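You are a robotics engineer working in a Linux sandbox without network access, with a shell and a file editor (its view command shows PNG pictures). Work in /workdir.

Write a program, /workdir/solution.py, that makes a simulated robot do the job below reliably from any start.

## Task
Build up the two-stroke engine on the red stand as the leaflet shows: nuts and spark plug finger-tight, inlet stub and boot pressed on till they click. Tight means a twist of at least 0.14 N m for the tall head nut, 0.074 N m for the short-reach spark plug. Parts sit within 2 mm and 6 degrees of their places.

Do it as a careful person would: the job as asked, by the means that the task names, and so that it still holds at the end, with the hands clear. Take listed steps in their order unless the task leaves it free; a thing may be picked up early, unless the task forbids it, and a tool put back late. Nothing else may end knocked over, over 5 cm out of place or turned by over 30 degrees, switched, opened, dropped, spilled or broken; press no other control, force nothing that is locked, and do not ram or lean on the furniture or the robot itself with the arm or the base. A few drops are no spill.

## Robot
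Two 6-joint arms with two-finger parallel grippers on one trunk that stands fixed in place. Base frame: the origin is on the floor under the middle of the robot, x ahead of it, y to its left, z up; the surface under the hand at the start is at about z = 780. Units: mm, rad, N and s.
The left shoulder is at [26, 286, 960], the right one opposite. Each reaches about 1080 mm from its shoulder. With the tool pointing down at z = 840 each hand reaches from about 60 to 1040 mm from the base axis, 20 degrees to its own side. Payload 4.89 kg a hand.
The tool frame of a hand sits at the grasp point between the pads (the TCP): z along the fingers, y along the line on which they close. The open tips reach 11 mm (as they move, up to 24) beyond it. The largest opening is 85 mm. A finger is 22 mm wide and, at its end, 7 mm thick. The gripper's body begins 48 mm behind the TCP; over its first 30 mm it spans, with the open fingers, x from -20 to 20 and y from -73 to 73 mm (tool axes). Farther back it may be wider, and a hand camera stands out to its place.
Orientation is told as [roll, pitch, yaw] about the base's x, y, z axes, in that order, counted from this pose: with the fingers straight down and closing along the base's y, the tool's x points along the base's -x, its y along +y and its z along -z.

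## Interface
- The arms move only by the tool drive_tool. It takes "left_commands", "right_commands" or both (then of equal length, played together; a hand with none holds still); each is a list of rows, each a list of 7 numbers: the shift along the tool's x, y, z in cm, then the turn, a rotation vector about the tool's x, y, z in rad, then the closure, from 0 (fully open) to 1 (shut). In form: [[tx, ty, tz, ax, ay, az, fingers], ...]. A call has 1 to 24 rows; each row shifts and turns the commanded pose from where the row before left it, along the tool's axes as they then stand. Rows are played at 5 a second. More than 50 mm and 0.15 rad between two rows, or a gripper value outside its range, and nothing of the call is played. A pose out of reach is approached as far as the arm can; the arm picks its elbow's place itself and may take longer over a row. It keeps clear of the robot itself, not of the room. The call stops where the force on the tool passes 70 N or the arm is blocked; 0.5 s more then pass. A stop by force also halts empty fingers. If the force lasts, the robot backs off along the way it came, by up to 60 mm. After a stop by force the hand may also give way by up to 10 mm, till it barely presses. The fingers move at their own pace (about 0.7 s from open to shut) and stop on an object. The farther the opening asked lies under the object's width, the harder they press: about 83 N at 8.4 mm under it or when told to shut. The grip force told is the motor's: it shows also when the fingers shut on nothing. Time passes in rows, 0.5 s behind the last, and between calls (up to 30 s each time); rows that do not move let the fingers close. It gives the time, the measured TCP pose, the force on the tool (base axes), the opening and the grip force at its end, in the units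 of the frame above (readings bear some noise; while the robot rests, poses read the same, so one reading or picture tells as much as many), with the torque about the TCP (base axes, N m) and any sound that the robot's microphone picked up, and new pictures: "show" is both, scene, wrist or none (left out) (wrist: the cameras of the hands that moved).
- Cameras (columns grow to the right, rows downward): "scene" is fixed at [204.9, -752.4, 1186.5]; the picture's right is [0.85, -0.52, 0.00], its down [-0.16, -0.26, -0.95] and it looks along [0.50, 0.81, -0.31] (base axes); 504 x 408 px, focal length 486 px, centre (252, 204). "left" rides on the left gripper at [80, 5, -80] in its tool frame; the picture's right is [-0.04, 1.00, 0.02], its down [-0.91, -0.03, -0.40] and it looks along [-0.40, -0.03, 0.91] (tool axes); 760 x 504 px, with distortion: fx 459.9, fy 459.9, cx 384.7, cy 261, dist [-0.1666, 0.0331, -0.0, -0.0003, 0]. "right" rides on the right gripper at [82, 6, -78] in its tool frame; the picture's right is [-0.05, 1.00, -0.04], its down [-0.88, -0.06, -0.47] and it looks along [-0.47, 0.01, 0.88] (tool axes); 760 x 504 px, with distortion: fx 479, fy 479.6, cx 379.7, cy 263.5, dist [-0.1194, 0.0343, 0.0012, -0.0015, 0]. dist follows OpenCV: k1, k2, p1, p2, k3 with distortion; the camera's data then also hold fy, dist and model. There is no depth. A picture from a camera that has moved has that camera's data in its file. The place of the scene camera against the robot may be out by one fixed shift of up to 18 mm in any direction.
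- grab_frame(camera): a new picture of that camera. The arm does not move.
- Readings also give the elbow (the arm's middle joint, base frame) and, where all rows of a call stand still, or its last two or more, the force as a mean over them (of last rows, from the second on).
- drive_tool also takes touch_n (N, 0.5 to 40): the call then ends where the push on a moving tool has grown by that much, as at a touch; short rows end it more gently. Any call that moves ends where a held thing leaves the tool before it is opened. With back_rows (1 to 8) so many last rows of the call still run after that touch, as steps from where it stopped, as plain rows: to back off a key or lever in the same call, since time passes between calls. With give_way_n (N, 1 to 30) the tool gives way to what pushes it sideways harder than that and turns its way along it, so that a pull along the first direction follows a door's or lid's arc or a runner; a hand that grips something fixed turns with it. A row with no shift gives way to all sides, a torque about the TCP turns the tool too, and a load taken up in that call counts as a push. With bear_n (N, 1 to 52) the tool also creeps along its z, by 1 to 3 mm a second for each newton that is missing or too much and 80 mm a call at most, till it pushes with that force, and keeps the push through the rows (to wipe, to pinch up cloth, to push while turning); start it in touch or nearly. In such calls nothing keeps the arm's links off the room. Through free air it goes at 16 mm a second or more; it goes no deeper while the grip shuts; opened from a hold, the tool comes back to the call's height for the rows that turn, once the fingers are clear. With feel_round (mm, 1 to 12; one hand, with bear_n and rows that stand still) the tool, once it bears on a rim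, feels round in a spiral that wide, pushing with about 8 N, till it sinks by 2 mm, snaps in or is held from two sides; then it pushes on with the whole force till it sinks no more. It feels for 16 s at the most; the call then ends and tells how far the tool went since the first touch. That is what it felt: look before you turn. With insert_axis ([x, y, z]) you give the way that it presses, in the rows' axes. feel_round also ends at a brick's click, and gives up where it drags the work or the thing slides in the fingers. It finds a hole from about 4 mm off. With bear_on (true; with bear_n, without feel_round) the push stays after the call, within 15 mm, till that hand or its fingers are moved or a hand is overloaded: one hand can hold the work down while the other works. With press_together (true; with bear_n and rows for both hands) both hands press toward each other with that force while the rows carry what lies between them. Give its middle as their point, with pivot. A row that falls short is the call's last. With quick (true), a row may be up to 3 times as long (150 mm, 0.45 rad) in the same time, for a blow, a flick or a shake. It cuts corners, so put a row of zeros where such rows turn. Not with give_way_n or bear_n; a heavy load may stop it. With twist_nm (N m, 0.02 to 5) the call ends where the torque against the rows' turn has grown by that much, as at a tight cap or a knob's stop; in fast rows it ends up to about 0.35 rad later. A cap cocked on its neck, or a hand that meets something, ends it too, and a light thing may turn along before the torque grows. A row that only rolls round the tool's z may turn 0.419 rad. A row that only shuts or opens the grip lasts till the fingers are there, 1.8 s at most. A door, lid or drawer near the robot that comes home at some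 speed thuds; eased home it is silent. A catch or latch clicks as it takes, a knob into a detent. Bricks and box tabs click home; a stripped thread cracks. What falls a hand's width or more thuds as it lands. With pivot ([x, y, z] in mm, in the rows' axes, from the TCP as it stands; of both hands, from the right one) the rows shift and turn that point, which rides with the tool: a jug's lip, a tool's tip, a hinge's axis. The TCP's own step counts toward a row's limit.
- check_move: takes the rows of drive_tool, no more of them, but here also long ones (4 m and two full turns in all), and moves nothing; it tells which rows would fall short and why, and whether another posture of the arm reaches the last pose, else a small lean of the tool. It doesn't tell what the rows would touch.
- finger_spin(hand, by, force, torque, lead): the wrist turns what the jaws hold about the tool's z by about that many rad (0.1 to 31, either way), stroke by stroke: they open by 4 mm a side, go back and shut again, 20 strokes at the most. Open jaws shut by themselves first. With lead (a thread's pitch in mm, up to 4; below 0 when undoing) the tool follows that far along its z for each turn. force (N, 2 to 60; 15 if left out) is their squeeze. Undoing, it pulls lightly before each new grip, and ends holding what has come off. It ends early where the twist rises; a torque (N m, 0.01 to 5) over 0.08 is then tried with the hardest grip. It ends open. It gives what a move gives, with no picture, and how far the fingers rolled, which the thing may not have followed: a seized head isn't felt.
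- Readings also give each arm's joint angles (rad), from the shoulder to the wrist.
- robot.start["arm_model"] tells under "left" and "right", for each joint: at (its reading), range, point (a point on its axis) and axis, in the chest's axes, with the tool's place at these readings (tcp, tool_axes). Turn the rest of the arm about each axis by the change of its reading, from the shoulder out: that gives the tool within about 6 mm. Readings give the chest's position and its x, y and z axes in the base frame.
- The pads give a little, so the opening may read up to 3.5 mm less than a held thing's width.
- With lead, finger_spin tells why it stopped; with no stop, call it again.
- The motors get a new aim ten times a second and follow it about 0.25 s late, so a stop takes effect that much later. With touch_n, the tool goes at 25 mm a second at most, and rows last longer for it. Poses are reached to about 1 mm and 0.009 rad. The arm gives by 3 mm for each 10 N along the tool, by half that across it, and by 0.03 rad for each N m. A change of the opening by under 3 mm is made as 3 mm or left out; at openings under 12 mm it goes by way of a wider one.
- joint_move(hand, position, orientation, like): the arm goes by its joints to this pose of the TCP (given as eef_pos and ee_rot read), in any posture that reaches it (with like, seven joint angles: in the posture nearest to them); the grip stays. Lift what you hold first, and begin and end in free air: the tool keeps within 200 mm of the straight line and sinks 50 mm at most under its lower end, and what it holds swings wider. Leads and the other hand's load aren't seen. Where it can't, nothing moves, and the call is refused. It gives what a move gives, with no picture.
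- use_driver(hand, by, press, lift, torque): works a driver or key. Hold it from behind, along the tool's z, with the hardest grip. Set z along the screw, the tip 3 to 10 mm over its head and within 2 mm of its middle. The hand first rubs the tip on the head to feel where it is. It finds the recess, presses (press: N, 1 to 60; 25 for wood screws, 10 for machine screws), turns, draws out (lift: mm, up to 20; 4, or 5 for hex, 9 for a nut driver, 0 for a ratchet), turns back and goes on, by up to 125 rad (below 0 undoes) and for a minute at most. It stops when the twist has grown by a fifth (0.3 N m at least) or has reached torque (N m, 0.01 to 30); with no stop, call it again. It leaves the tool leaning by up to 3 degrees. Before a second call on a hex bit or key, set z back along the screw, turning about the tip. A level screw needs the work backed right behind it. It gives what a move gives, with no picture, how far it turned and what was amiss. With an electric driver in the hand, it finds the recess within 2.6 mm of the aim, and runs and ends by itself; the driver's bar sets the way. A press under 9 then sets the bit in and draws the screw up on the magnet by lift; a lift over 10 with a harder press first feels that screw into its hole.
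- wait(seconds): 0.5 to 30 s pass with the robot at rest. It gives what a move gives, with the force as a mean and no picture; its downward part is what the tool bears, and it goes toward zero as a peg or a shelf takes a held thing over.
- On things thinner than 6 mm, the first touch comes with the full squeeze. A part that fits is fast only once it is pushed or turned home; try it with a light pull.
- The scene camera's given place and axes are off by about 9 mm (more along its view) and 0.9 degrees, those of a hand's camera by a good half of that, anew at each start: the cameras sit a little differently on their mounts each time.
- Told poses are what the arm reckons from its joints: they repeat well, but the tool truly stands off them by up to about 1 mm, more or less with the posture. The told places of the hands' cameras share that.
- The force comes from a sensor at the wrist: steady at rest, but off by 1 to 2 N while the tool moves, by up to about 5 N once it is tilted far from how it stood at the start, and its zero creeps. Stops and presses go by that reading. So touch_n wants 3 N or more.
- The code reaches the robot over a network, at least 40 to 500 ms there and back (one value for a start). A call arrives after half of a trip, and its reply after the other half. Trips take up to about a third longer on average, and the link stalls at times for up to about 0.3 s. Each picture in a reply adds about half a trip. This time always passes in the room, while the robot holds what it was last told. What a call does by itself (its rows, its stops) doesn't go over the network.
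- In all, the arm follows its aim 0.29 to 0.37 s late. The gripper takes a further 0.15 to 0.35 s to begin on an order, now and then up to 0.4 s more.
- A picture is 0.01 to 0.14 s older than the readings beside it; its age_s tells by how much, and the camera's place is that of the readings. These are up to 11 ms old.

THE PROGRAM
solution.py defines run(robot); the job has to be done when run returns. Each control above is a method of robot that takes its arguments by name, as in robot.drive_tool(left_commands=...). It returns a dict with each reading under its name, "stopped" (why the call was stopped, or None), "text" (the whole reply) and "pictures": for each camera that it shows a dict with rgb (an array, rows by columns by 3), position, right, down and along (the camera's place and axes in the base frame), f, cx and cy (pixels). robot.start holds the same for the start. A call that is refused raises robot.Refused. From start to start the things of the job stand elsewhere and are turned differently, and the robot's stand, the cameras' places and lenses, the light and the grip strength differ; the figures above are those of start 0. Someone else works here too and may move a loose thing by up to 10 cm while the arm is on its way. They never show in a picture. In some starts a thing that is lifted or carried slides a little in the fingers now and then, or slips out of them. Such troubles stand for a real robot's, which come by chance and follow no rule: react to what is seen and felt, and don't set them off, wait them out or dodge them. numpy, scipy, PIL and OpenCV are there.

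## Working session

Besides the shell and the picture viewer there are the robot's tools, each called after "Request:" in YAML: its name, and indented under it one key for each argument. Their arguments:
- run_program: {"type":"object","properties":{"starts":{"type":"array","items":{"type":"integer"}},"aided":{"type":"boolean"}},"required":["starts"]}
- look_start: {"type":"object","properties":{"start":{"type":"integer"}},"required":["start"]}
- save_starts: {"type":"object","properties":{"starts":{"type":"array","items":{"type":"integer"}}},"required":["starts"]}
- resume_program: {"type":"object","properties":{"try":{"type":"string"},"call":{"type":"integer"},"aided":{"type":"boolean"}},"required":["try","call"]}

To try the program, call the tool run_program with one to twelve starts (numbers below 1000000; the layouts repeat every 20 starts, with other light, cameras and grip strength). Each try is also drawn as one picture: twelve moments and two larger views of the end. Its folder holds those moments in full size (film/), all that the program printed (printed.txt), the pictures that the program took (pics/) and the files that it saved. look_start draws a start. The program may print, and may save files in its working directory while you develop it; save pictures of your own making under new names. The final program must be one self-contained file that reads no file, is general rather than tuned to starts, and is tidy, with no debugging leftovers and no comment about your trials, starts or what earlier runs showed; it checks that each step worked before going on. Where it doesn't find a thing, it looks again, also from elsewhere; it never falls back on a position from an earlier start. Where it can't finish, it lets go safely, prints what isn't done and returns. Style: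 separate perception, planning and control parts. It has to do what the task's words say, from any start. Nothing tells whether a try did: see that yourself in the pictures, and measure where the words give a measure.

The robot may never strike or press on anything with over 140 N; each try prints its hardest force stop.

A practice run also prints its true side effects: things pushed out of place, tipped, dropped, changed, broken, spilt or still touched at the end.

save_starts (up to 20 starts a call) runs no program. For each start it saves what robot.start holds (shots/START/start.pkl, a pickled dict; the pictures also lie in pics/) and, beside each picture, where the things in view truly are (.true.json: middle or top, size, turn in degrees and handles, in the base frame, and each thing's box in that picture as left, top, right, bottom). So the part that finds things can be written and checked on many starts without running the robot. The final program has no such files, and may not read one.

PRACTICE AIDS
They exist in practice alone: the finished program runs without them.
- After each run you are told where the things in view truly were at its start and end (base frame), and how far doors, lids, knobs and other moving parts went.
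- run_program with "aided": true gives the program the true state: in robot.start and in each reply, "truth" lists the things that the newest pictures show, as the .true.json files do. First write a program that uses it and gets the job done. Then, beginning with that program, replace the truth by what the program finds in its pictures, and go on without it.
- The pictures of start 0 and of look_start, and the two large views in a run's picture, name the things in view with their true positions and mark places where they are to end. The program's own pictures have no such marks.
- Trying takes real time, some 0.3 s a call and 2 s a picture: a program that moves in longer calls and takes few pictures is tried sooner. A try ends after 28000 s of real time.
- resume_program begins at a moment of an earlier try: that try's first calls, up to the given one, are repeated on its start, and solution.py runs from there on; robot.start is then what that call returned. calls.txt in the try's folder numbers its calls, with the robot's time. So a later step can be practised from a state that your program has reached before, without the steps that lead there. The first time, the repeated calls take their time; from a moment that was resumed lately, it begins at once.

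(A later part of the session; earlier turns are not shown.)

```bash
cd /workdir && cat src/e_world.py src/j_job.py src/f_plan.py
```

```text
# =====================================================================================
# Perception: what is known of the bench
# =====================================================================================

def spot_engine(view, table_z):
    """The engine, roughly, in one picture from afar."""
    places = busiest(CRANKCASE, grid(view.on_level([view.centre], table_z)[0], 280, 9), [view], 0.5)
    guesses = sweep(CRANKCASE.shape, stances(CRANKCASE, 1.0), places, [view], 9, 6)
    return measure_engine(guesses, [view], 0)


def measure_engine(guesses, views, rise):
    doubt = leeway((9, 9, rise), (0, 0, 0.2), 0.05)
    poses = [fit(CRANKCASE.shape, guess, views, doubt, (), (12, 9, 6, 4, 3, 2, 2), np.zeros(3)) for guess in guesses]
    return best_of(Thing(CRANKCASE, pose, support(CRANKCASE.shape, pose, views)) for pose in poses)


def find_engine(rough, views):
    """The engine's place and size, from calibrated views and a rough pose."""
    poses = [Pose(UP * z, rough.R, size) for size in (0.95, 1.0, 1.05) for z in range(-24, 25, 6)]
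    engine = measure_engine(sweep(CRANKCASE.shape, poses, grid(rough.p, 48, 6), views, 6, 3), views, 9)
    return measure_engine(turned_about(engine.pose, engine.pose.p, 4), views, 9)   # deck and studs are square


class Bench:
    """The engine with the parts put on it so far, the two boards, and the parts that still lie about."""

    def __init__(self, engine):
        self.engine = engine                    # its pose; the origin is on the table
        self.fitted = {}                        # for each step done, the part's pose in the engine's frame
        self.boards = {}                        # the tray, the rack, and for each kind of gasket its trestle
        self.tray_slid = False                  # whether the tray has been moved to make room; that is done once at most
        self.loose = []
        self.doubted = []                       # things that a close look did not bear out, or that are not to be had

    def of_kind(self, kind):
        return [thing for thing in self.loose if thing.kind is kind]

    def shift(self, by):
        self.engine = self.engine.shifted(by)
        for thing in [*self.boards.values(), *self.loose]:
            thing.pose = thing.pose.shifted(by)

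    def engine_shape(self):
        shape = Shape().join(CRANKCASE.shape)
        for step, pose in self.fitted.items():
            shape.join(step.kind.shape, pose)
        return shape

    def covers(self):
        return [(self.engine_shape(), self.engine)]

    def fixtures(self):
        return self.covers() + [(TRAY.shape, self.boards[TRAY].pose)]

    def bodies(self, things):
        return self.covers() + [(thing.kind.shape, thing.pose) for thing in [*self.boards.values(), *things]]

    def relief(self, centre, cell, *without):
        bodies = self.bodies(thing for thing in self.loose if thing not in without)
        known = np.vstack([[(0, -700, 0), (0, 700, 0)]] + [pose(shape.corners[0]) for shape, pose in self.bodies(self.loose)])
        ahead, aside, _ = (known - self.engine.p).T
        behind = Pose(self.engine.p + (max(185, ahead[np.abs(aside + 40) < 200].max() + 95), -40, 0))
        return Relief(self.engine.p[2], [*bodies, (LEAFLET_ROOM, behind)], centre, cell, known)

    def seat(self, step):
        """The pose in which the step's part belongs."""
        foot = np.array(step.seat, float)
        for done, pose in self.fitted.items():
            if done.kind is step.on:
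                foot[:2] = pose(UP * (foot[2] + step.meets - pose.p[2]))[:2]
        return self.engine @ Pose(foot)

    def note_fitted(self, step, offset):
        """Adds the step's part to the engine. A rigid part that is home has its height from its seat, not from pictures."""
        offset = offset if step.kind in GASKETS else replace(offset, p=offset.p * FLAT)
        self.fitted[step] = self.engine.inverse() @ self.seat(step) @ offset

    def follow_engine(self, views, about, covers=(), shift=4.0):
        """Corrects the engine's pose by what the pictures show of it round a point. Returns how well it then fits."""
        about = self.engine.inverse()(about)
        shape = self.engine_shape().near(about, 110)
        doubt = leeway((shift, shift, 0.0), (0, 0, shift / 100))
        guesses, reaches = [self.engine], (4, 3, 2, 2)
        if shift > 1:
            middle = at_height(self.engine(about), self.engine.p[2] + 100)
            turned = [Pose(np.zeros(3), turn_z(yaw)) @ self.engine.shifted(-middle) for yaw in (-0.06, 0, 0.06)]
            guesses, reaches = guesses + sweep(shape, turned, grid(middle, 21, 3), views, 3, 2), (9, 6, 4, 3, 2, 2)
        poses = [fit(shape, guess, views, doubt, covers, reaches, about) for guess in guesses]
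        scores = [support(shape, pose, views, covers) for pose in poses]
        if max(scores) > 0.25:
            self.engine = poses[np.argmax(scores)]
        return max(scores)

    def follow_nest(self, view):
        """Corrects the tray's pose by what a picture shows of its nest. Returns how it has slid."""
        tray, before = self.boards[TRAY], self.boards[TRAY].pose
        tray.pose = fit(TRAY.shape.near(NEST.p, 45), before, [view], leeway((2, 2, 0), (0, 0, 0.02)), (), (9, 6, 4, 3, 2))
        return tray.pose @ before.inverse()

    def on_seat(self, step, views):
        """The part that the pictures show on the step's seat, or on the way down to it."""
        kind, seat, covers = step.kind, self.seat(step), self.covers()
        doubt = leeway((1, 1, 3), (0.02, 0.02, 0.03 if kind.folds else 0.3))
        best = Thing(kind, seat)
        for z in np.arange(0, step.meets, 3):
            if z < 8 or best.sureness < 1:
                guesses = rolled(kind, seat @ Pose(UP * z))
                poses = [fit(kind.shape, guess, views, doubt, covers, (4, 3, 2, 2)) for guess in guesses]
                best = best_of([best] + [rated(kind, pose, views, covers) for pose in poses])
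        return best_of([best, refine(kind, best.pose, views, covers, **LOOSELY)]) if kind in GASKETS else best

    def search(self, wanted, centre, reach, views, hints=(), doubted=(), upright=False):
        """Finds things that rest on the table, the tray or the engine, across a low edge, or as in one of the hints."""
        covers = self.fixtures()
        ground = Relief(self.engine.p[2], covers, centre, 2.0, cells=400)
        fitted = [Thing(step.kind, self.engine @ pose) for step, pose in self.fitted.items()]
        known = [*self.loose, *self.boards.values(), *fitted, Thing(CRANKCASE, self.engine)]
        rings = [self.seat(step) for step in STEPS if step.kind is WASHER] + [self.boards[TRAY].pose @ Pose(np.array(RING_HOLDER))]
        known += [Thing(WASHER, ring) for ring in rings]    # these look like washers

        def places_for(kind):
            places = grid(at_height(centre, 0), reach, kind.step)
            for thing in known:
                if thing.kind is kind:
                    places = places[norm((places - thing.middle)[:, :2]) > 8]
            low, high = ground.heights(places, -6), ground.heights(places, 20)
            edge = (high - low > 4) & (high - low < 18)
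            levels = np.r_[ground.heights(places), high[edge], (low + high)[edge] / 2]
            return np.vstack([places, places[edge], places[edge]]) + np.outer(levels, UP)

        def judged(thing):
            thing = grounded(top_up(thing), ground.heights(thing.middle[None])[0], views, covers)
            return credited(thing, ground, views, covers, doubted)

        seen = []
        for kind, count in wanted.items():
            things = []
            for tilts in [(0,)] if upright else zip(kind.tilts) if kind in CASTINGS else [kind.tilts]:
                things += candidates(kind, stances(kind, self.engine.scale, tilts), places_for(kind), views, count, covers)
            things += [polished(refine(kind, hint, views, covers), views, covers) for hint in hints]
            things = [judged(thing) for thing in things]
            likeliest = pick_out({kind: count + 2}, things, known)
            unsure = [thing for thing in likeliest if thing.sureness < 1.2]
            seen += things + [judged(tipped(thing, views, covers)) for thing in unsure if len(likeliest) - len(unsure) < count]
        return pick_out(wanted, seen, known)

    def find_tray(self, centre, reach, views):
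        places = grid(at_height(centre, self.engine.p[2]), reach, TRAY.step)
        guesses = sweep(TRAY.shape, stances(TRAY, self.engine.scale), places, views, TRAY.step, 8)
        level = dict(rise=0.0, tilt=0.0)
        return best_of(right_way_round(refine(TRAY, guess, views, **level), views, **level) for guess in guesses)

    def place_rack(self):
        """The rack lies under the two gaskets."""
        scale = self.engine.scale
        base, head = (self.of_kind(kind)[0].pose.p - UP * TRESTLE.height * scale for kind in GASKETS)
        for key, kind, place in ((RACK, RACK, base), (BASE_GASKET, TRESTLE, base), (HEAD_GASKET, TRESTLE, head)):
            self.boards[key] = Thing(kind, Pose(place, turn_z(heading(base - head)), scale))

    def doubt(self, thing):
        """Forgets a thing that was not to be had where it was seen."""
        self.loose.remove(thing)
        self.doubted.append(thing)

    def hemmed_in(self, kind):
        """Whether a thing of this kind lies where the tray and the engine's stand are close together."""
        return any(all(shape.distance(pose.inverse()(thing.middle)) < 25 + kind.height for shape, pose in self.fixtures())
                   for thing in self.of_kind(kind))

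    def nested(self, kind):
        """The thing of this kind that lies in the tray's nest, if any."""
        to_nest = (self.boards[TRAY].pose @ NEST).inverse()
        return next((thing for thing in self.of_kind(kind) if all(np.abs(to_nest(thing.middle)[:2]) < NEST_ROOM)), None)

    def free_perches(self, thing):
        """The raised places from which a flat thing can be taken by its edges, each with what it costs."""
        board, spots = PERCHES[thing.kind]
        others = [other.middle for other in self.loose if other is not thing]
        spots = self.boards[board].pose(spots) if board in self.boards else []
        return [(spot, min(k, 1.5)) for k, spot in enumerate(spots) if all(norm(spot - at) > 20 for at in others)]

    def free_spots(self, without, count):
        """Places on and beside the tray where a thing can be put down, each with how crowded it is."""
        tray = self.boards[TRAY].pose
        relief = self.relief(tray.p, 2.0, without)
        spots = tray(grid(np.array([40.0, 0.0, 0.0]), (140, 100), 10))
        spots[:, 2] = relief.heights(spots)
        spots = spots[(relief.heights(spots, 14) - relief.heights(spots, -14) < 0.5) & (spots[:, 2] < tray.p[2] + 11)]
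        room = sum(relief.heights(spots, r) - relief.heights(spots, -min(r, 32)) < 0.5 for r in (20, 26, 32, 40, 50))
        crowding, found = 0.4 * (5 - room) + norm(spots - without.middle) / 1000, []
        for k in np.argsort(crowding):
            if len(found) < count and all(norm(spots[k] - spot) > 35 for spot, _ in found):
                found.append((spots[k], crowding[k]))
        return found


# =====================================================================================
# The job
# =====================================================================================

def fetch(fitter, step, failed):
    """Takes up one part of the step's kind, if need be by way of a free spot. Returns how it can go on its seat."""
    bench = fitter.bench
    for _ in range(24):
        fitter.locate(step.kind)
        for arm in fitter.by_preference():
            planner = Planner(bench, step, arm.linkage, failed)
            transfer = planner.choose()
            if transfer.thing:
                break
        try:
            if transfer.thing:
                fitter.use(arm.side)
                fitter.take(transfer.thing, transfer.grasp, firmer=len(failed) % 3 == 2)
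                if transfer.to_seat:
                    return planner.placing(fitter.load.grasp) or transfer.placing
                fitter.put_down(fitter.load.grasp.tool_at(transfer.placing.part), transfer.placing.part)
            else:
                fitter.make_room(step.kind)
        except Moved as news:
            print(f"  {news}")
        except Setback as setback:
            print(f"  {setback}")
            fitter.free_hand()
            if transfer.thing:
                failed.append((transfer.grasp.grip, transfer.grasp.tool_at(transfer.thing.pose)))
            if step.kind in SMALL_PARTS and not fitter.astray:
                fitter.survey_tray()
    raise Unfinished(f"the {step.kind.name} could not be taken")


def carry_out(fitter, step):
    """Does one step of the leaflet, and sees that the part sits as it should."""
    bench = fitter.bench
    fitter.use("right" if step.kind in SMALL_PARTS else "left")
    for arm in fitter.arms.values():
        arm.clicked = False
    offset, failed = None, []       # the part's pose relative to its seat, once it is seen there
    for _ in range(6):
        redone = placed = offset is not None
        fastened = False
        try:
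            if not placed:
                fitter.put_on(step, fetch(fitter, step, failed))
                placed = True
            if step.pitch:
                fitter.screw_home(step, offset.p[2] if redone else step.rests)
            elif step.snug:
                fitter.push_home(step, offset.p[2] if redone else step.rests)
            elif step.clicks or redone:
                fitter.press_on(step, offset.p[2] if redone else step.meets)
            fastened = True
        except Setback as setback:
            print(f"  {setback}")
            fitter.free_hand()
        offset = fitter.inspect(step, placed)
        if offset is None:
            fitter.astray = Thing(step.kind, bench.seat(step)) if placed else fitter.astray
            continue
        fitter.astray = None
        needs_fastening = step.clicks or step.pitch or (step.snug and not redone)
        if offset.p[2] < (step.slack if redone else step.proud) and (fastened or not needs_fastening):
            return bench.note_fitted(step, offset)
    raise Unfinished(f"the {step.kind.name} does not get onto its seat")


def run(robot):
    fitter = Fitter(robot)
    try:
        fitter.survey()
        for step in STEPS:
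            carry_out(fitter, step)
            print(f"{step.kind.name}: on")
    except Exception as reason:     # whatever it is, the hand has to let go safely
        left = [step.kind.name for step in STEPS if not fitter.bench or step not in fitter.bench.fitted]
        print(f"Stopped: {reason}. Not done: {', '.join(left)}.")
        fitter.free_hand()
    with suppress(Setback):
        fitter.park()
# =====================================================================================
# Planning: what an arm can reach
# =====================================================================================

BOWL = np.array([(x, y, -np.sqrt(50 - x * x - y * y)) for x, y in product(range(-7, 8), repeat=2)
                 if x * x + y * y <= 50]) / np.sqrt(50)      # points on the lower half of the unit sphere


class Linkage:
    """The arm's geometry, for the posture with the elbow up in which it starts."""

    def __init__(self, model, chest):
        points, axes = np.array(model["point"], float), np.array(model["axis"], float)
        self.base = points[0] + chest
        self.offset = (points[6] - points[0]) @ axes[1]
        self.hand = abs((np.array(model["tcp"]) - points[5]) @ axes[6])
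        self.wrist = abs((points[6] - points[5]) @ axes[5])
        self.span = norm(points[3] - points[0]) + norm(points[4] - points[3])
        self.parked = Pose(self.base * [1, 1.15, 1] + [270, 0, 290], tool_axes(0))   # out of the other arm's way

    def neutral(self, p, axis):
        """The tool's axes with the last joint at zero, the normal of the arm's plane and the forearm's end."""
        centre = p - self.hand * axis
        out = (centre - self.base) * FLAT
        normal = turn_z(heading(out) - np.arcsin(np.clip(self.offset / norm(out), -1, 1)))[:, 1]
        x = unit(np.cross(normal, axis))
        return np.array([x, np.cross(axis, x), axis]).T, normal, centre + self.wrist * x - self.offset * normal

    def roll(self, pose):
        return heading(self.neutral(pose.p, pose.axis)[0].T @ pose.R[:, 0])

    def reaches(self, pose):
        _, normal, forearm_end = self.neutral(pose.p, pose.axis)
        return (168 < norm(forearm_end - self.base) < self.span - 4 and abs(normal @ pose.axis) < 0.85
                and abs(self.roll(pose)) < 2.9)

    def drawn_in(self, pose):
        """The pose, brought nearer on the level if the arm would have to stretch fully for it."""
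        out = self.neutral(pose.p, pose.axis)[2] - self.base
        return pose.shifted(-unit(out * FLAT) * max(0.0, norm(out[:2]) - np.sqrt((self.span - 2) ** 2 - out[2] ** 2)))

    def knuckles(self, pose):
        """Points on the housings of the three wrist joints, and on the forearm."""
        _, normal, forearm_end = self.neutral(pose.p, pose.axis)
        out = forearm_end - self.base
        elbow = self.base + (out + unit(np.cross(out, normal)) * np.sqrt(max(0.0, self.span ** 2 - out @ out))) / 2
        joints = np.array([pose.p - self.hand * pose.axis, forearm_end + self.offset * normal, forearm_end])
        links = np.vstack([(joints[1:] + joints[:-1]) / 2, np.linspace(forearm_end, elbow, 8)[1:]])
        return np.vstack([joints[:, None] + 65 * BOWL, links[:, None] + 56 * BOWL]).reshape(-1, 3)

    def strain(self, pose):
        """A small cost for poses near the joints' limits."""
        _, normal, forearm_end = self.neutral(pose.p, pose.axis)
        stretch = max(0.0, norm(forearm_end - self.base) - self.span + 60) / 30
        return 0.03 * self.roll(pose) ** 2 + 2 * (normal @ pose.axis) ** 4 + stretch ** 2

    def between(self, start, goal, step):
        """Poses along a straight line on which the last joint turns within its range."""
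        swing = turn_vector(turn_between(start.axis, goal.axis))
        first, last = self.roll(start), self.roll(goal)
        count = int(np.ceil(max(norm(goal.p - start.p) / step, np.hypot(norm(swing), last - first) / 0.12, 1)))
        poses = []
        for share in np.arange(1, count + 1) / count:
            p = start.p + share * (goal.p - start.p)
            axes = self.neutral(p, turn(share * swing) @ start.axis)[0]
            poses.append(self.drawn_in(Pose(p, axes @ turn_z(first + share * (last - first)))))
        return poses
```

```bash
cd /workdir && cat src/i_hands.py
```

```text
# =====================================================================================
# Control: handling the parts
# =====================================================================================

RUBBER = (STUB, BOOT)
STROKE = 5.2                    # turn of the wrist in one stroke
SPIN_GRIPS = {NUT: (13.0, 9.0), PLUG: (12.4, 41.0)}   # width, and height of the fingertips over the part's foot


class Moved(Setback):
    """The thing no longer lies as it did."""


@dataclass
class Load:
    """A thing in the fingers."""
    thing: Thing                # as it lay before
    grasp: Grasp
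    origin: Pose                # of the tool, as it was gripped
    width: float                # opening and grip force at that time
    squeeze: float

    @property
    def points(self):
        return self.grasp.held(self.thing.kind.shape.skin)

    @property
    def slid(self):
        """How far it has moved along the pads."""
        return norm((self.grasp.held(self.thing.kind.middle) - self.origin.inverse()(self.thing.middle))[::2])


class Fitter(Scout):
    def __init__(self, robot):
        super().__init__(robot)
        self.load = None
        self.astray = None      # a thing that has got away, as it was last known
        self.checked = []       # things that seemed to leave no room for the fingers, and have been looked at closely

    def holds_load(self):
        arm, load = self.arm, self.load
        return bool(load) and not arm.emptied and arm.width > load.width - 3.5 and arm.squeeze > np.clip(0.15 * load.squeeze, 0.3, 3)

    def locate(self, kind):
        """Looks for what has got away, and sees to it that a thing of this kind is known."""
        astray, self.astray = self.astray, None
        if astray:
            self.seek(astray.kind, [(astray.middle, 200)])
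        if not self.bench.of_kind(kind) and not self.seek(kind, self.haunts(kind)):
            raise Unfinished(f"the {kind.name} is not found")

    def make_sure_of(self, thing):
        if not self.confirm(thing):
            self.astray = thing
            raise Moved(f"the {thing.kind.name} is gone from its place")

    def sight(self, thing, grasp):
        """Takes a last look at the thing from just above it. Returns where to grip it, and how deep that lies."""
        arm, bench, kind = self.arm, self.bench, thing.kind
        planned, covers = grasp.tool_at(thing.pose), bench.bodies([])
        depth = bench.relief(thing.middle, 1.0).rise(arm_points(arm.linkage, planned, grasp.width), 6)
        hover, arm.asked_width = planned.shifted(UP * (depth + 14)), grasp.opening
        self.go(hover)
        view, before = arm.picture(), copy(thing)
        seen = look_again(thing, view, covers) if shown(thing, [view], covers) > 0.5 else replace(thing, score=0.0)
        if seen.sureness > 0.92:
            thing.pose = seen.pose
        else:
            self.make_sure_of(thing)
        tool = following(planned, before, thing)
        if norm(tool.p - planned.p) > 4 or norm(turn_vector(tool.R.T @ planned.R)) > 0.3:
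            raise Moved(f"the {kind.name} has moved")
        if norm(arm.pose.p - hover.p) > 8:
            arm.asked_width = grasp.opening
            self.go(hover)
        return tool, depth

    def take(self, thing, grasp, firmer):
        arm, kind = self.arm, thing.kind
        tool, depth = self.sight(thing, grasp)
        arm.settle(tool.shifted(UP * (depth + 3)))
        for _ in range(3):
            if arm.pose.p[2] > tool.p[2] + 0.5:
                arm.move(tool, 4.0, touch_n=4)
        if arm.pose.p[2] > tool.p[2] + 2:
            raise Setback(f"the fingers don't get down to the {kind.name}")
        if grasp.grip.scraping:
            arm.press(18)
            arm.grip(grasp.width - 1.3)
        elif kind in SQUEEZE:
            arm.grip(grasp.width - SQUEEZE[kind])
        else:
            arm.grip_lightly(grasp.width, *((4.2, 6.0) if firmer else (1.6, 4.4)))
        if kind in CASTINGS and not (grasp.grip.wall and arm.squeeze > 35):
            arm.grip(grasp.width - 12)  # but strong fingers would wedge in the bore
        if kind in RUBBER:
            arm.drive(arm.still(8))     # it gives at first, and springs back
        self.lift(thing, grasp, depth + 15)

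    def lift(self, thing, grasp, by):
        """Lifts the thing on which the fingers have closed."""
        arm, kind = self.arm, thing.kind
        self.bench.loose.remove(thing)
        if arm.squeeze < 0.5 or abs(arm.width - grasp.width) > (7 if kind in RUBBER else 3.2):
            self.astray = thing
            raise Setback(f"the fingers missed the {kind.name}")
        held = rolled_like(kind, arm.pose.inverse() @ thing.pose, grasp.held)
        held.p[1] = grasp.held.p[1]
        self.load, arm.emptied = Load(thing, replace(grasp, held=held), arm.pose, arm.width, arm.squeeze), False
        arm.rise(by, 8.0)
        self.look_in_hand()

    def make_room(self, kind):
        """Does the next thing that may help when the fingers cannot get at any thing of this kind."""
        bench, things = self.bench, self.bench.of_kind(kind)
        unchecked = [other for other in bench.loose if other not in self.checked
                     and any(norm(other.middle - thing.middle) < kind.height + other.kind.height for thing in things)]
        if bench.nested(kind):
            self.fish_out(bench.nested(kind))
            self.survey_tray()
        elif unchecked:
            self.checked += list(filter(self.confirm, unchecked))
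        elif bench.hemmed_in(kind) and not bench.tray_slid:
            self.slide_tray()
            self.survey_tray()
        else:
            print(f"  the fingers cannot get at the {kind.name}")
            for thing in things:
                bench.doubt(thing)

    def fish_out(self, thing):
        """Takes a thing out of the tray's nest, which has room for one finger only, and sets it down in the open."""
        self.use("right")
        arm, bench, helper = self.arm, self.bench, self.arms["left"]
        self.make_sure_of(thing)
        nest = bench.boards[TRAY].pose @ NEST
        way = nest.R[:, 1] * np.sign((thing.middle - nest.p) @ nest.R[:, 1])
        behind = np.min((thing.skin - nest.p) @ way) - 2
        opening = (NEST_ROOM[1] + NEST_WALL) * nest.scale + 2.5 - behind
        place = nest.p + way * (behind + opening / 2) + UP * tip_reach(opening)
        tool = min((Pose(place, tool_axes(heading(way) + yaw)) for yaw in (ACROSS, -ACROSS)), key=arm.linkage.strain)
        high = tool.shifted(UP * 150)
        poses = arm.linkage.between(arm.linkage.parked, high, 40) + arm.linkage.between(high, tool, 40)
        brace = bracing(bench, helper.linkage, place, way, np.vstack([arm_points(arm.linkage, p, opening) for p in poses]))
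        if not brace:
            raise Setback("there is no room to hold the tray down")
        with self.holding_down(helper, brace):
            arm.asked_width = opening
            self.go(high)
            arm.move(tool.shifted(UP * 60))
            slid = bench.follow_nest(arm.picture())
            thing.pose = slid @ thing.pose
            self.drag_up(thing, slid @ tool, slid.R @ way, NEST_DEPTH * nest.scale)
        spot = bench.free_spots(thing, 1)[0][0]
        rest = resting(thing.kind, thing.pose.R, nest.scale).shifted(spot)
        self.put_down(self.load.origin.shifted(rest.p - thing.pose.p), rest)

    def slide_tray(self):
        """Slides the tray a finger's breadth or two away from the engine."""
        self.use("right")
        bench = self.bench
        way, bench.tray_slid = unit((bench.boards[TRAY].pose.p - bench.engine.p) * FLAT), True
        self.touch_tray(LEANING_TIPS)
        self.arm.press(9, [2 * way] * 15)
        self.arm.rise(25, 5.0)

    @contextmanager
    def holding_down(self, helper, pose):
        """Has the other hand bear down in this pose for the while."""
        arm = self.arm
        try:
            self.use(helper.side)
            self.touch_down(pose)
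            helper.press(45, bear_on=True)
            self.arm = arm
            yield
        finally:
            self.arm.rise(110)
            self.use(helper.side)
            helper.rise(20, 2.0)
            self.use(arm.side)

    def drag_up(self, thing, tool, way, depth):
        """With one finger behind the thing and one beyond the wall: drags it up the wall, and closes on it.

        The hand leans a little toward the wall, so that the thing lies along the pad. Near the top it leans back,
        so that the outer finger is over the wall before the thing can tip."""
        arm, width = self.arm, np.ptp(thing.skin @ way)
        tip = -(UP * tip_reach(arm.width) + way * arm.width / 2) @ tool.R

        def leaning(angle, shift):
            R = turn(np.cross(UP, way) * angle) @ tool.R
            return Pose(arm.pose(tip) + shift - R @ tip, R)

        arm.settle(tool.shifted(UP * (depth + 12)))
        arm.move(tool.shifted(-UP * 3), 3.0, touch_n=6)
        if arm.pose.p[2] > tool.p[2] + 3:
            raise Setback(f"the finger does not get behind the {thing.kind.name}")
        floor = arm.pose(tip)[2]
        arm.move(leaning(0.07, UP * 2.2))
        arm.move(arm.pose.shifted(way * 16), 1.0, touch_n=5)
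        arm.move(arm.pose.shifted(way * 3), 2.0)
        arm.rise(floor + depth - 4 - arm.pose(tip)[2], 1.6)
        arm.move(leaning(-0.3, UP * (floor + depth - 3.5 - arm.pose(tip)[2])))
        arm.grip(width - SQUEEZE[thing.kind])
        arm.move(leaning(0.0, way * 6 + UP * 14), 5.0)
        thing.pose = thing.pose.shifted(way * ((arm.pose.p - thing.middle) @ way) + UP * (arm.pose(tip)[2] - floor - 6))
        grip = Grip(max(arm.width, width) / thing.pose.scale, 0, 0, 0, 0, 0)
        self.lift(thing, Grasp(grip, arm.pose.inverse() @ thing.pose, 0), 20)

    def look_in_hand(self):
        """Sees how the load sits in the fingers now. Returns the picture."""
        arm, load = self.arm, self.load
        if not self.holds_load():
            raise Setback(f"the {load.thing.kind.name} slipped out")
        kind, view, covers = load.thing.kind, arm.picture(), self.bench.covers()
        if kind is not BOOT and shown(Thing(kind, arm.pose @ load.grasp.held), [view], covers) > 0.6:
            seen = in_fingers(kind, load.grasp.held, arm.pose, load.origin.R.T, view, covers)
            if seen.sureness > 0.7:
                load.grasp.held = seen.pose
        return view

    def let_go(self, retreat):
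        self.arm.ease()
        self.arm.grip(self.load.grasp.width + 7)
        self.load = None
        self.arm.move(self.arm.pose.shifted(retreat), 25.0)

    def put_down(self, tool, rest):
        """Sets the load down gently with the hand in one pose, so that it comes to rest in the other."""
        arm, load = self.arm, self.load
        self.go(tool.shifted(UP * 32), load.points)
        arm.settle(tool.shifted(UP * 24))
        if not arm.move(tool.shifted(-UP * 12), 4.0, touch_n=4):
            raise Setback(f"there is nothing to set the {load.thing.kind.name} on")
        self.bench.loose.append(Thing(load.thing.kind, rest, load.thing.kind.sure))
        self.let_go(-45 * tool.axis)

    def put_on(self, step, placing):
        """Carries the load over its seat, lines it up by sight, lowers it and lets go."""
        arm, bench, load = self.arm, self.bench, self.load
        turned = Pose(UP * step.rests, bench.engine.R.T @ placing.part.R)
        meets = (step.meets - step.rests) * bench.engine.scale
        for attempt in range(3):
            self.go(load.grasp.tool_at(bench.seat(step) @ turned).shifted(UP * (meets + 14)), load.points)
            view = self.look_in_hand()
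            if (step.pitch or step.snug) and load.slid > 2.5:   # one picture does not place it well enough for so close a fit
                raise Setback(f"the {step.kind.name} has slid in the fingers")
            covers = [(step.kind.shape, arm.pose @ load.grasp.held)]
            bench.follow_engine([view], bench.seat(step)(UP * step.meets), covers, 1.0 if attempt else 0.3)
            home = load.grasp.tool_at(bench.seat(step) @ turned)
            arm.settle(home.shifted(UP * (meets + 2.5)))
            height = self.lower(step, home, meets, placing.fall)
            if step.kind is WASHER and self.holds_load():
                self.look_in_hand()
                height = (arm.pose @ load.grasp.held).p[2] - bench.seat(step).p[2]
            if not self.holds_load():
                raise Setback(f"the {step.kind.name} slipped out")
            if height < max(min(meets - 1.8, placing.fall + 5), 1.6):
                return self.let_go(UP * (meets - height + 25))
            arm.rise(meets + 8 - height, 8.0)
        raise Setback(f"the {step.kind.name} does not go on")

    def lower(self, step, home, meets, fall):
        """Lowers the load toward the tool's home pose, feeling past what is in the way. Returns the height left."""
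        arm = self.arm

        def height():
            return arm.pose.p[2] - home.p[2]

        for _ in range(12):
            entering = height() > meets - 4
            end = max(fall - 1, meets - 6) if entering else fall - 1
            stopped = arm.rise(end - height(), 2.0 if entering else 5.0, touch_n=4.5)
            before = height()
            if before < max(fall + 1, min(fall + 3, meets - 2.5)) or "blocked" in (stopped or "") or not self.holds_load():
                break
            if stopped:
                arm.press(8)
                if height() > before - 1:
                    arm.press(8, feel_round=3.5)
                if height() > before - 1 and before < meets - 5:
                    arm.press(25)
                if height() > before - 1:
                    break
        if step.kind is BASE_GASKET:
            arm.rise(1.5)
            arm.jiggle(1.3)     # its corners tend to catch on the dowels
        elif step.pushed and fall < 1 and height() < 5 and self.holds_load():
            arm.press(step.pushed)
        return height()

    def press_on(self, step, height):
        """Presses the part home with the fingertips, from this height over its seat."""
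        arm, seat = self.arm, self.bench.seat(step)
        grasp = Planner(self.bench, step, arm.linkage).pressing()
        if not grasp:
            raise Setback(f"there is no room to press on the {step.kind.name}")
        tool = grasp.tool_at(seat)
        above = max(height, step.meets - step.kind.height) * seat.scale + 6
        arm.asked_width = grasp.width
        self.go(tool.shifted(UP * (above + 4)))
        arm.settle(tool.shifted(UP * above))
        arm.move(tool.shifted(-UP * 3), 5.0, touch_n=5)
        for force in (20, 38, 52) if step.clicks else (step.pushed or 8,):
            if not (step.clicks and arm.clicked) and arm.pose.p[2] > tool.p[2] - 6:
                arm.press(force)
        if step.clicks and not arm.clicked and arm.pose.p[2] > tool.p[2] - 6:
            arm.move(tool.shifted(-UP * 19), 2.0)
        if step.kind is WASHER:     # the fingers may have slid down round it
            arm.ease()
            arm.grip(arm.width + 5)
        self.go(tool.shifted(UP * (above + 10)))
        if step.clicks and not arm.clicked:
            raise Setback(f"the {step.kind.name} did not click")

    def push_home(self, step, height):
        """Takes the part by its top, at this height over its seat, and pushes it down in two goes."""
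        for arm in self.by_preference():
            grasp = Planner(self.bench, step, arm.linkage).pressing((8, 4))
            if grasp:
                break
        else:
            raise Setback(f"there is no room to take hold of the {step.kind.name}")
        if arm is not self.arm:
            self.use(arm.side)
            self.inspect(step, True)    # each hand sees the engine a little differently
        tool, arm.asked_width = grasp.tool_at(self.bench.seat(step)), grasp.opening
        self.go(tool.shifted(UP * (height + 24)))
        for force in (14, 30):
            arm.settle(tool.shifted(UP * (height + 16)))
            if arm.move(tool.shifted(UP * max(height, 2.0)), 4.0, touch_n=6):
                raise Setback(f"the fingers don't get round the {step.kind.name}")
            arm.grip(grasp.width - SQUEEZE[step.kind])
            arm.press(force)
            height = arm.pose.p[2] - tool.p[2]
            arm.ease()
            arm.grip(grasp.opening)
        arm.rise(step.meets + 15)

    def screw_home(self, step, height):
        """Runs the part down its thread from this height over its seat, and tightens it."""
        arm, seat = self.arm, self.bench.seat(step)
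        width, tips, height = np.multiply([*SPIN_GRIPS[step.kind], height], seat.scale)
        place = seat.p + UP * (tips + tip_reach(width))
        wound_back = Pose(place, arm.linkage.neutral(place, -UP)[0] @ turn_z(-STROKE / 2))
        arm.asked_width = width + 8
        self.go(wound_back.shifted(UP * (height + step.kind.height - tips + 12)))
        arm.settle(wound_back.shifted(UP * (height + step.kind.height - tips + 5)))
        if arm.move(wound_back.shifted(UP * height), 4.0, touch_n=6):
            raise Setback(f"the fingers don't get round the {step.kind.name}")
        for _ in range(14):
            arm.settle(wound_back.shifted(UP * height))
            arm.grip(width - 5)
            if arm.squeeze < 3:
                raise Setback(f"the {step.kind.name} is not on its thread")
            snug = arm.roll(STROKE, step.pitch, twist_nm=0.12)
            arm.grip(width + 7)
            turned = arm.linkage.roll(arm.pose) + STROKE / 2
            height = max(0.0, height - step.pitch * turned / (2 * np.pi))
            arm.roll(STROKE / 2 - turned if snug else -turned)
            if snug and arm.tighten(step.pitch, step.torque):
                return arm.rise(step.kind.height - tips + 15)
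            if snug:
                arm.roll(-STROKE / 2 - arm.linkage.roll(arm.pose))
        raise Setback(f"the {step.kind.name} does not get tight")

    def free_hand(self):
        """After a setback: lifts the hand clear, and puts back what it still holds."""
        arm = self.arm
        if self.holds_load():
            with suppress(Setback):
                arm.rise(15, 8.0)
                return self.put_down(self.load.origin, self.load.thing.pose)
        if self.load:
            self.astray, self.load = Thing(self.load.thing.kind, arm.pose @ self.load.grasp.held), None
        arm.grip(arm.width + 8)
        arm.rise(25, 10.0)
```

```bash
cd /workdir && cat dev/data.py dev/t72.py dev/t73.py dev/dbg.py dev/rs.py; ls -d */060* 060* 2>/dev/null | head -20
```

```text
import glob,pickle,sys,os,time,json
sys.path.insert(0,'/workdir')
from mont import mont
for f in sorted(glob.glob('/workdir/src/*.py')): exec(compile(open(f).read(),f,'exec'))
KINDS={k.name:k for k in list(globals().values()) if isinstance(k,Kind)}; SHAPES={n:k.shape for n,k in KINDS.items()}
np.set_printoptions(precision=2,suppress=True,linewidth=170)
def survey(s):
    d=[x for x in glob.glob(f'/workdir/runs/00[567]_start{s}')][0]
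    L=pickle.load(open(d+'/log.pkl','rb')); fs=sorted(glob.glob(d+'/pics/*.png'))[3:]
    M={'left':Mount(),'right':Mount()}; out=[]
    for e,f in zip(L['log'],fs):
        assert e['side'] in f
        v=View(dict(e['cam'],rgb=cv2.imread(f)[:,:,::-1]),M[e['side']]); v.tag=e['tag']; v.side=e['side']; v.read=e['read']; v.target=e['target']
        v.tool=Pose(np.array(e['read'][v.side+'_eef_pos']),Rotation.from_euler('xyz',e['read'][v.side+'_ee_rot']).as_matrix()@FINGERS_DOWN)
        if 'mask_hand' in globals(): mask_hand(v,v.tool,85)
        out.append(v)
    cf=f'/workdir/dev/cal/{s}.pkl'
    if os.path.exists(cf):
        for k,(p,R) in pickle.load(open(cf,'rb')).items(): M[k].error=Pose(p,R)
    return out,L['truth']
def scale_of(T):
    nom={'finn':(84,97,79),'gree':(76,76),'cyli':(84,84,24),'reed':(40,46,40),'rubb':(31,31,32)}
    a=np.array([(x,n) for t in T for x,n in zip(t.get('size',()),nom.get(t['name'][:4],()))]); return a[:,0]@a[:,1]/(a[:,1]@a[:,1])
def rect(v,pose,z,x0,x1,y0,y1,k=4,grid=10):
    X,Y=np.meshgrid(np.arange(x0,x1,1/k),np.arange(y1,y0,-1/k))
    im=sample(v.rgb,v.project(pose(np.dstack([X,Y,X*0+z]))),cv2.INTER_CUBIC,cv2.BORDER_CONSTANT)[:,:,::-1].copy()
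    for x in range(-300,300,grid):
        for y in range(-300,300,grid): cv2.circle(im,(int((x-x0)*k),int((y1-y)*k)),2 if x==0 or y==0 else 1,(0,255,0) if x*y else (255,0,0),-1)
    return im
def tpose(T,name,i=0):
    t=[t for t in T if t['name'].startswith(name)][i]
    return Pose(np.array([*t['centre'][:2],t['foot_top_z'][0]]),turn_z(np.radians(t['yaw'])),scale_of(T))
def runview(f,mount):
    return View(dict(json.load(open(f+'.json')),rgb=cv2.imread(f+'.png')[:,:,::-1]),mount)
def overlay(v,items,k=2,half=None,covers=(),centre=None,gain=1):
    im=cv2.resize(v.rgb[:,:,::-1],None,fx=k,fy=k,interpolation=cv2.INTER_CUBIC); allp=[]
    if gain!=1: im=cv2.convertScaleAbs(im,alpha=gain)
    for sh,po in items:
        sh=SHAPES[sh] if isinstance(sh,str) else sh
        _,px,n=visible_edges(sh,po,v,covers); allp.append(v.project(po(sh.edges[:,0].mean(0))))
        if not len(px): continue
        o,c=edge_offsets(v,px,n,2.)
        for p,g in zip(px,c*np.exp(-.5*o*o/.81)): cv2.circle(im,tuple(np.round(((p+.5)*k-.5)*8).astype(int)),7,(0,255,0) if g>.4 else (255,0,255),-1,cv2.LINE_AA,3)
    if half:
        c=(np.mean(allp,0) if centre is None else v.project(centre))*k
        im=cv2.warpAffine(im,np.array([[1,0,round(half-c[0])],[0,1,round(half-c[1])]],float),(2*half,2*half))
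    return im
def label(im,t,y=14):
    im=np.ascontiguousarray(im); cv2.putText(im,str(t),(3,y),0,.45,(0,0,0),3); cv2.putText(im,str(t),(3,y),0,.45,(255,255,255),1); return im
def loadrun(d):
    d=glob.glob(f'/workdir/runs/{d}')[0]
    L=pickle.load(open(d+'/log.pkl','rb')); fs=[f for f in glob.glob(d+'/pics/*.png') if 'scene' not in f and '/000_' not in f]
    fs.sort(key=lambda f:int(os.path.basename(f).split('_')[0]))
    M={'left':Mount(),'right':Mount()}
    for k,t in L['mounts'].items(): M[k].error=Pose(*t)
    M['left'].rise=L.get('rise',0.)
    def get(i):
        e,f=L['log'][i],fs[i]; assert e['side'] in f
        v=runview(f[:-4],M[e['side']]); v.side=e['side']; v.tool=Pose(*e['tool']); v.width=e['width']; v.e=e; v.file=f; v.i=i
        v.fits=[(t,k,Pose(*p),sc) for t,k,p,sc in e['fits']]
        mask_hand(v,v.tool,v.width); return v
    get.L=L; get.n=len(L['log']); get.dir=d
    return get
def benchof(get,k):
    R=get.L['states'][k]; b=Bench(Pose(*R['engine'])); b.fitted={STEPS[i]:Pose(*p) for i,p in R['fitted']}
    b.boards={KINDS[n]:Thing(KINDS[n],Pose(*p)) for n,p in R['boards']}; b.loose=[Thing(KINDS[n],Pose(*p),.6) for n,p in get.L['states'][min(get.L['states'])]['loose']]; b.boards.pop(TRESTLE,0)
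    if all(map(b.of_kind,GASKETS)): b.place_rack()
    b.loose=[Thing(KINDS[n],Pose(*p),.6) for n,p in R['loose']]; return b
from data import *
d='/workdir/runs/'+sys.argv[1]
fs=[f for f in glob.glob(d+'/pics/*.png') if 'scene' not in f and '/000_' not in f]; fs.sort(key=lambda f:int(os.path.basename(f).split('_')[0]))
calls=[l.split() for l in open(d+'/calls.txt') if 'grab_frame' in l]
for i,f in enumerate(fs):
    if int(sys.argv[2])<=i<int(sys.argv[3]):
        j=json.load(open(f[:-4]+'.json')); p=np.array(j['position']); a=np.array(j['along']); g=p+a*(790-p[2])/a[2]
        print('%d c%s t%.0f %s%s>%s'%(i,calls[i][0],float(calls[i][1]),f[-9:-8],str(p.round().astype(int).tolist()).replace(' ',''),str(g[:2].round(-1).astype(int).tolist()).replace(' ','')),end=' | ')
from data import *
d='/workdir/runs/'+sys.argv[1]
fs=[f for f in glob.glob(d+'/pics/*.png') if 'scene' not in f and '/000_' not in f]; fs.sort(key=lambda f:int(os.path.basename(f).split('_')[0]))
ims=[label(cv2.resize(cv2.imread(fs[int(i)]),(506,336),interpolation=cv2.INTER_AREA),i) for i in sys.argv[2:]]
while len(ims)%3: ims.append(ims[0]*0)
cv2.imwrite('/workdir/v/a.png',np.vstack([np.hstack(ims[i:i+3]) for i in range(0,len(ims),3)]))


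# ---- development helpers
import pickle, time
np.set_printoptions(precision=2,suppress=True,linewidth=200)
LOG=[]; STATE={}
def T3(p): return (p.p,p.R,p.scale)
def ps(p): return '%s y%.1f t%.1f'%(p.p,np.degrees(p.yaw),np.degrees(p.tilt))
def wrapf(owner,name,after,before=None):
    g=globals(); f=g[name] if owner is None else getattr(owner,name)
    def w(*a,**k):
        b=before(*a,**k) if before else None
        r=f(*a,**k); after(r,b,*a,**k); return r
    if owner is None: g[name]=w
    else: setattr(owner,name,w)
def mark(views,tag,kind,pose,score=0):
    for v in views: v.log['fits'].append((tag,kind,T3(pose),score))
def _pic(v,b,a):
    v.log=dict(side=a.side,tool=(a.pose.p,a.pose.R),width=a.width,fits=[],tag='',t=a.reply['time_s'],step=STATE.get('step',-1),truth=STATE.get('truth')); LOG.append(v.log)
wrapf(Arm,'picture',_pic)
def _drive(r,b,a,rows,**k):
    if k or r:
        h=re.search(r'heard:.*',a.reply['text'])
        print('      %.0f %s d%s F%s Tz%.2f w%.1f/%.0f %s %s'%(a.reply['time_s'],','.join('%s%g'%(n[:2],x) for n,x in k.items() if n!='insert_axis'),(a.pose.p-b).round(1),a.reading('force'),a.reading('wrist_torque')[2],a.width,a.squeeze,'STOP' if r and ('changed by' in r or 'grew by' in r) else (r or '').split('): ')[-1][:70],h.group(0) if h else ''))
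    elif 'heard:' in a.reply['text']: print('      %.0f'%a.reply['time_s'],re.search(r'heard:.*',a.reply['text']).group(0))
wrapf(Arm,'drive',_drive,lambda a,*x,**k:a.pose.p)
wrapf(Arm,'tighten',lambda r,b,a,*x:print('    tighten',r,a.reply.get('fingers rolled'),a.reply['stopped'] if not r else ''))
wrapf(Arm,'grip_lightly',lambda r,b,a,w,*x:print('    light w %.1f asked %.1f reads %.1f f %.1f'%(w,a.asked_width,a.width,a.squeeze)))
wrapf(Arm,'grip',lambda r,b,a,w:STATE.setdefault('gl',[]).append('%.1f:%.1f'%(w,a.squeeze)) if w>66 and a.squeeze>.5 else 0)
wrapf(Arm,'grip_lightly',lambda *a:print('    levels',*STATE.pop('gl',[])))
wrapf(None,'calibrate',lambda r,b,V:print('  cal',len(V),len(r[0]),'%.2f'%r[1],V[0].mount.error.p,turn_vector(V[0].mount.error.R)*1000))
wrapf(None,'measure_engine',lambda r,b,g,V,x:print('  engine %.2f'%r.score,ps(r.pose),'s %.4f'%r.pose.scale))
def _search(r,b,s,w,c,re_,V,*x,**k):
    print('  search'+' close'*len(x),'#%d'%(len(LOG)-1),' '.join('%s%.0f'%(t.kind.name[:2],t.sureness*100)+(len(w)==1)*('(%.0f,%.0f,%.0f)'%tuple(t.middle)) for t in r))
    for t in r: mark(V,'search',t.kind.name,t.pose,t.score)
wrapf(Bench,'search',_search)
def _again(r,b,t,v,c): print('    again #%d %.2f'%(len(LOG)-1,r.score),r.middle-t.middle,'%.0f deg'%np.degrees(norm(turn_vector(r.pose.R@t.pose.R.T)))); mark([v],'again',t.kind.name,r.pose,r.score)
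wrapf(None,'look_again',_again)
def _fing(r,b,k,h,tool,u,v,*x):
    a=STATE['f'].arm; print('    hand #%d %.2f'%(len(LOG)-1,r.score),r.middle-h(k.middle),np.degrees(turn_vector(r.pose.R@h.R.T)).round(1),'w%.1f/%.0f'%(a.width,a.squeeze)); mark([v],'hand',k.name,tool@r.pose,r.score)
wrapf(None,'in_fingers',_fing)
def _foll(r,b,s,V,about,*x,**k): print('    follow %.2f'%r,s.engine(b.inverse()(about))-about,'%.2f'%np.degrees(s.engine.yaw-b.yaw)); mark(V,'follow','engine',s.engine)
wrapf(Bench,'follow_engine',_foll,lambda s,*a,**k:s.engine)
def _seat(r,b,s,st,V): print('    seat #%d %.2f'%(len(LOG)-1,r.score),ps(s.seat(st).inverse()@r.pose)); mark(V,'seat',st.kind.name,r.pose,r.score)
wrapf(Bench,'on_seat',_seat)
def _choose(t,b,p):
    if t.thing: g=t.grasp.grip; print('    plan %s %s %.1f/%.1f a%.2f h%g p%g s%g%s open %.1f fall %.1f'%('seat' if t.to_seat else 'DETOUR '+t.thing.kind.name,t.thing.middle.round(),t.cost,t.grasp.cost,g.angle,g.height,g.past,g.aside,' E'*g.endwise,t.grasp.opening-t.grasp.width,t.placing.fall))
wrapf(Planner,'choose',_choose)
wrapf(Fitter,'lower',lambda r,b,f,st,home,m,fall,*x:print('    lower aim',b,'left %.1f meets %.1f fall %.1f'%(r,m,fall)),lambda f,st,home,*x:(f.arm.pose.p-home.p)[:2])
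wrapf(None,'exhaust_side',lambda r,b,t,V:print('  exhaust',len(V),'%.0f lead %.0f'%(np.degrees(r[0].yaw),r[1]),[x['yaw'] for x in STATE.get('truth') or [] if x['name'][:4]=='finn']))
def dump(f):
    b=f.bench
    return dict(engine=T3(b.engine),fitted=[(STEPS.index(s),T3(p)) for s,p in b.fitted.items()],boards=[(t.kind.name,T3(t.pose)) for t in b.boards.values()],loose=[(t.kind.name,T3(t.pose)) for t in b.loose],side=f.arm.side,mounts={k:T3(a.mount.error) for k,a in f.arms.items()},rise=f.arms['left'].mount.rise,call=STATE['calls'],model=STATE['model'])
def save():
    f=STATE['f']; pickle.dump(dict(log=LOG,states=STATE['states'],rise=f.arms['left'].mount.rise,mounts={k:T3(a.mount.error) for k,a in f.arms.items()}),open('log.pkl','wb'))
def _carry(f,st):
    STATE['step']=k=STEPS.index(st); STATE['states'][k]=dump(f); save()
    print('STEP',k,st.kind.name,'t %.0f call %d real %.0f'%(f.arm.reply['time_s'],STATE['calls'],time.time()-STATE['t0']))
    if k>=globals().get('STOP_AT',99): raise Unfinished('dev stop')
wrapf(None,'carry_out',lambda *a:0,_carry)
def _tb(f):
    import sys,traceback
    e=sys.exc_info()[1]
    if e and not isinstance(e,(Setback,Unfinished)): print('  Error',traceback.format_exc()); STATE['step']='%s Error %r'%(STATE.get('step'),e)
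    if isinstance(e,Unfinished): STATE['why']=str(e)
wrapf(Fitter,'free_hand',lambda *a:0,_tb)
wrapf(Fitter,'__init__',lambda r,b,f,robot:STATE.update(f=f))
class Spy:
    def __init__(s,r): s._r=r; s.start=r.start; s.Refused=r.Refused
    def __getattr__(s,n):
        def f(**k):
            STATE['calls']+=1; r=getattr(s._r,n)(**k)
            if n=='grab_frame': STATE['truth']=r.get('truth')
            return r
        return f
_run=run
def run(robot):
    STATE.update(calls=0,states={},t0=time.time())
    R=globals().get('RESUME')
    if R:
        K={k.name:k for k in list(globals().values()) if isinstance(k,Kind)}; P=lambda t:Pose(np.array(t[0]),np.array(t[1]),t[2])
        robot.start['arm_model']=R['model']; robot.start['pictures']={s:robot.grab_frame(camera=s)['pictures'][s] for s in ('left','right')}; STATE['calls']=R['call']+2
        def survey(f):
            f.bench=b=Bench(P(R['engine'])); b.fitted={STEPS[i]:P(p) for i,p in R['fitted']}; b.boards={K[n]:Thing(K[n],P(p)) for n,p in R['boards']}; b.loose=[Thing(K[n],P(p),.6) for n,p in R['loose']]; f.arm=f.arms[R['side']]
            for k,a in f.arms.items(): a.mount.error=P(R['mounts'][k])
            f.arms['left'].mount.rise=R.get('rise',0.)
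        Scout.survey=survey
        co=carry_out; globals()['carry_out']=lambda f,st:st in f.bench.fitted or co(f,st)
    STATE['model']=robot.start['arm_model']
    try: _run(Spy(robot))
    except Exception as e:
        import traceback; print(traceback.format_exc()); STATE['step']='%s Error %r'%(STATE.get('step'),e)
    finally: save(); print(' '*2700+'\nEND real %.0f step %s %s'%(time.time()-STATE['t0'],STATE.get('step'),STATE.get('why','')))

wrapf(Scout,'survey_left',lambda r,b,s:print('  cal rise %.2f'%s.arm.mount.rise))
wrapf(Scout,'touch_tray',lambda r,*a:print('  cal touch %.2f'%r))
wrapf(Fitter,'make_room',lambda *a:0,lambda f,k:print('  make room'))
wrapf(Fitter,'slide_tray',lambda *a:print('  slid tray'))
import sys,pickle,numpy as np
L=pickle.load(open('/workdir/runs/%s/log.pkl'%sys.argv[1],'rb')); R=L['states'][int(sys.argv[2])]
def lit(x):
    if isinstance(x,dict): return {k:lit(v) for k,v in x.items()}
    if isinstance(x,(list,tuple)): return [lit(v) for v in x]
    return x.tolist() if isinstance(x,(np.ndarray,np.generic)) else x
open('/workdir/dev/xr.py','w').write('\nRESUME=%r\nSTOP_AT=%s\n'%(lit(R),sys.argv[3])); print('call',R['call'])
runs/060_start341
runs/060_start342
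runs/060_start347
runs/060_start348
runs/060_start349
runs/060_start350
runs/060_start351
runs/060_start353
runs/060_start355
runs/060_start358
runs/060_start360
```

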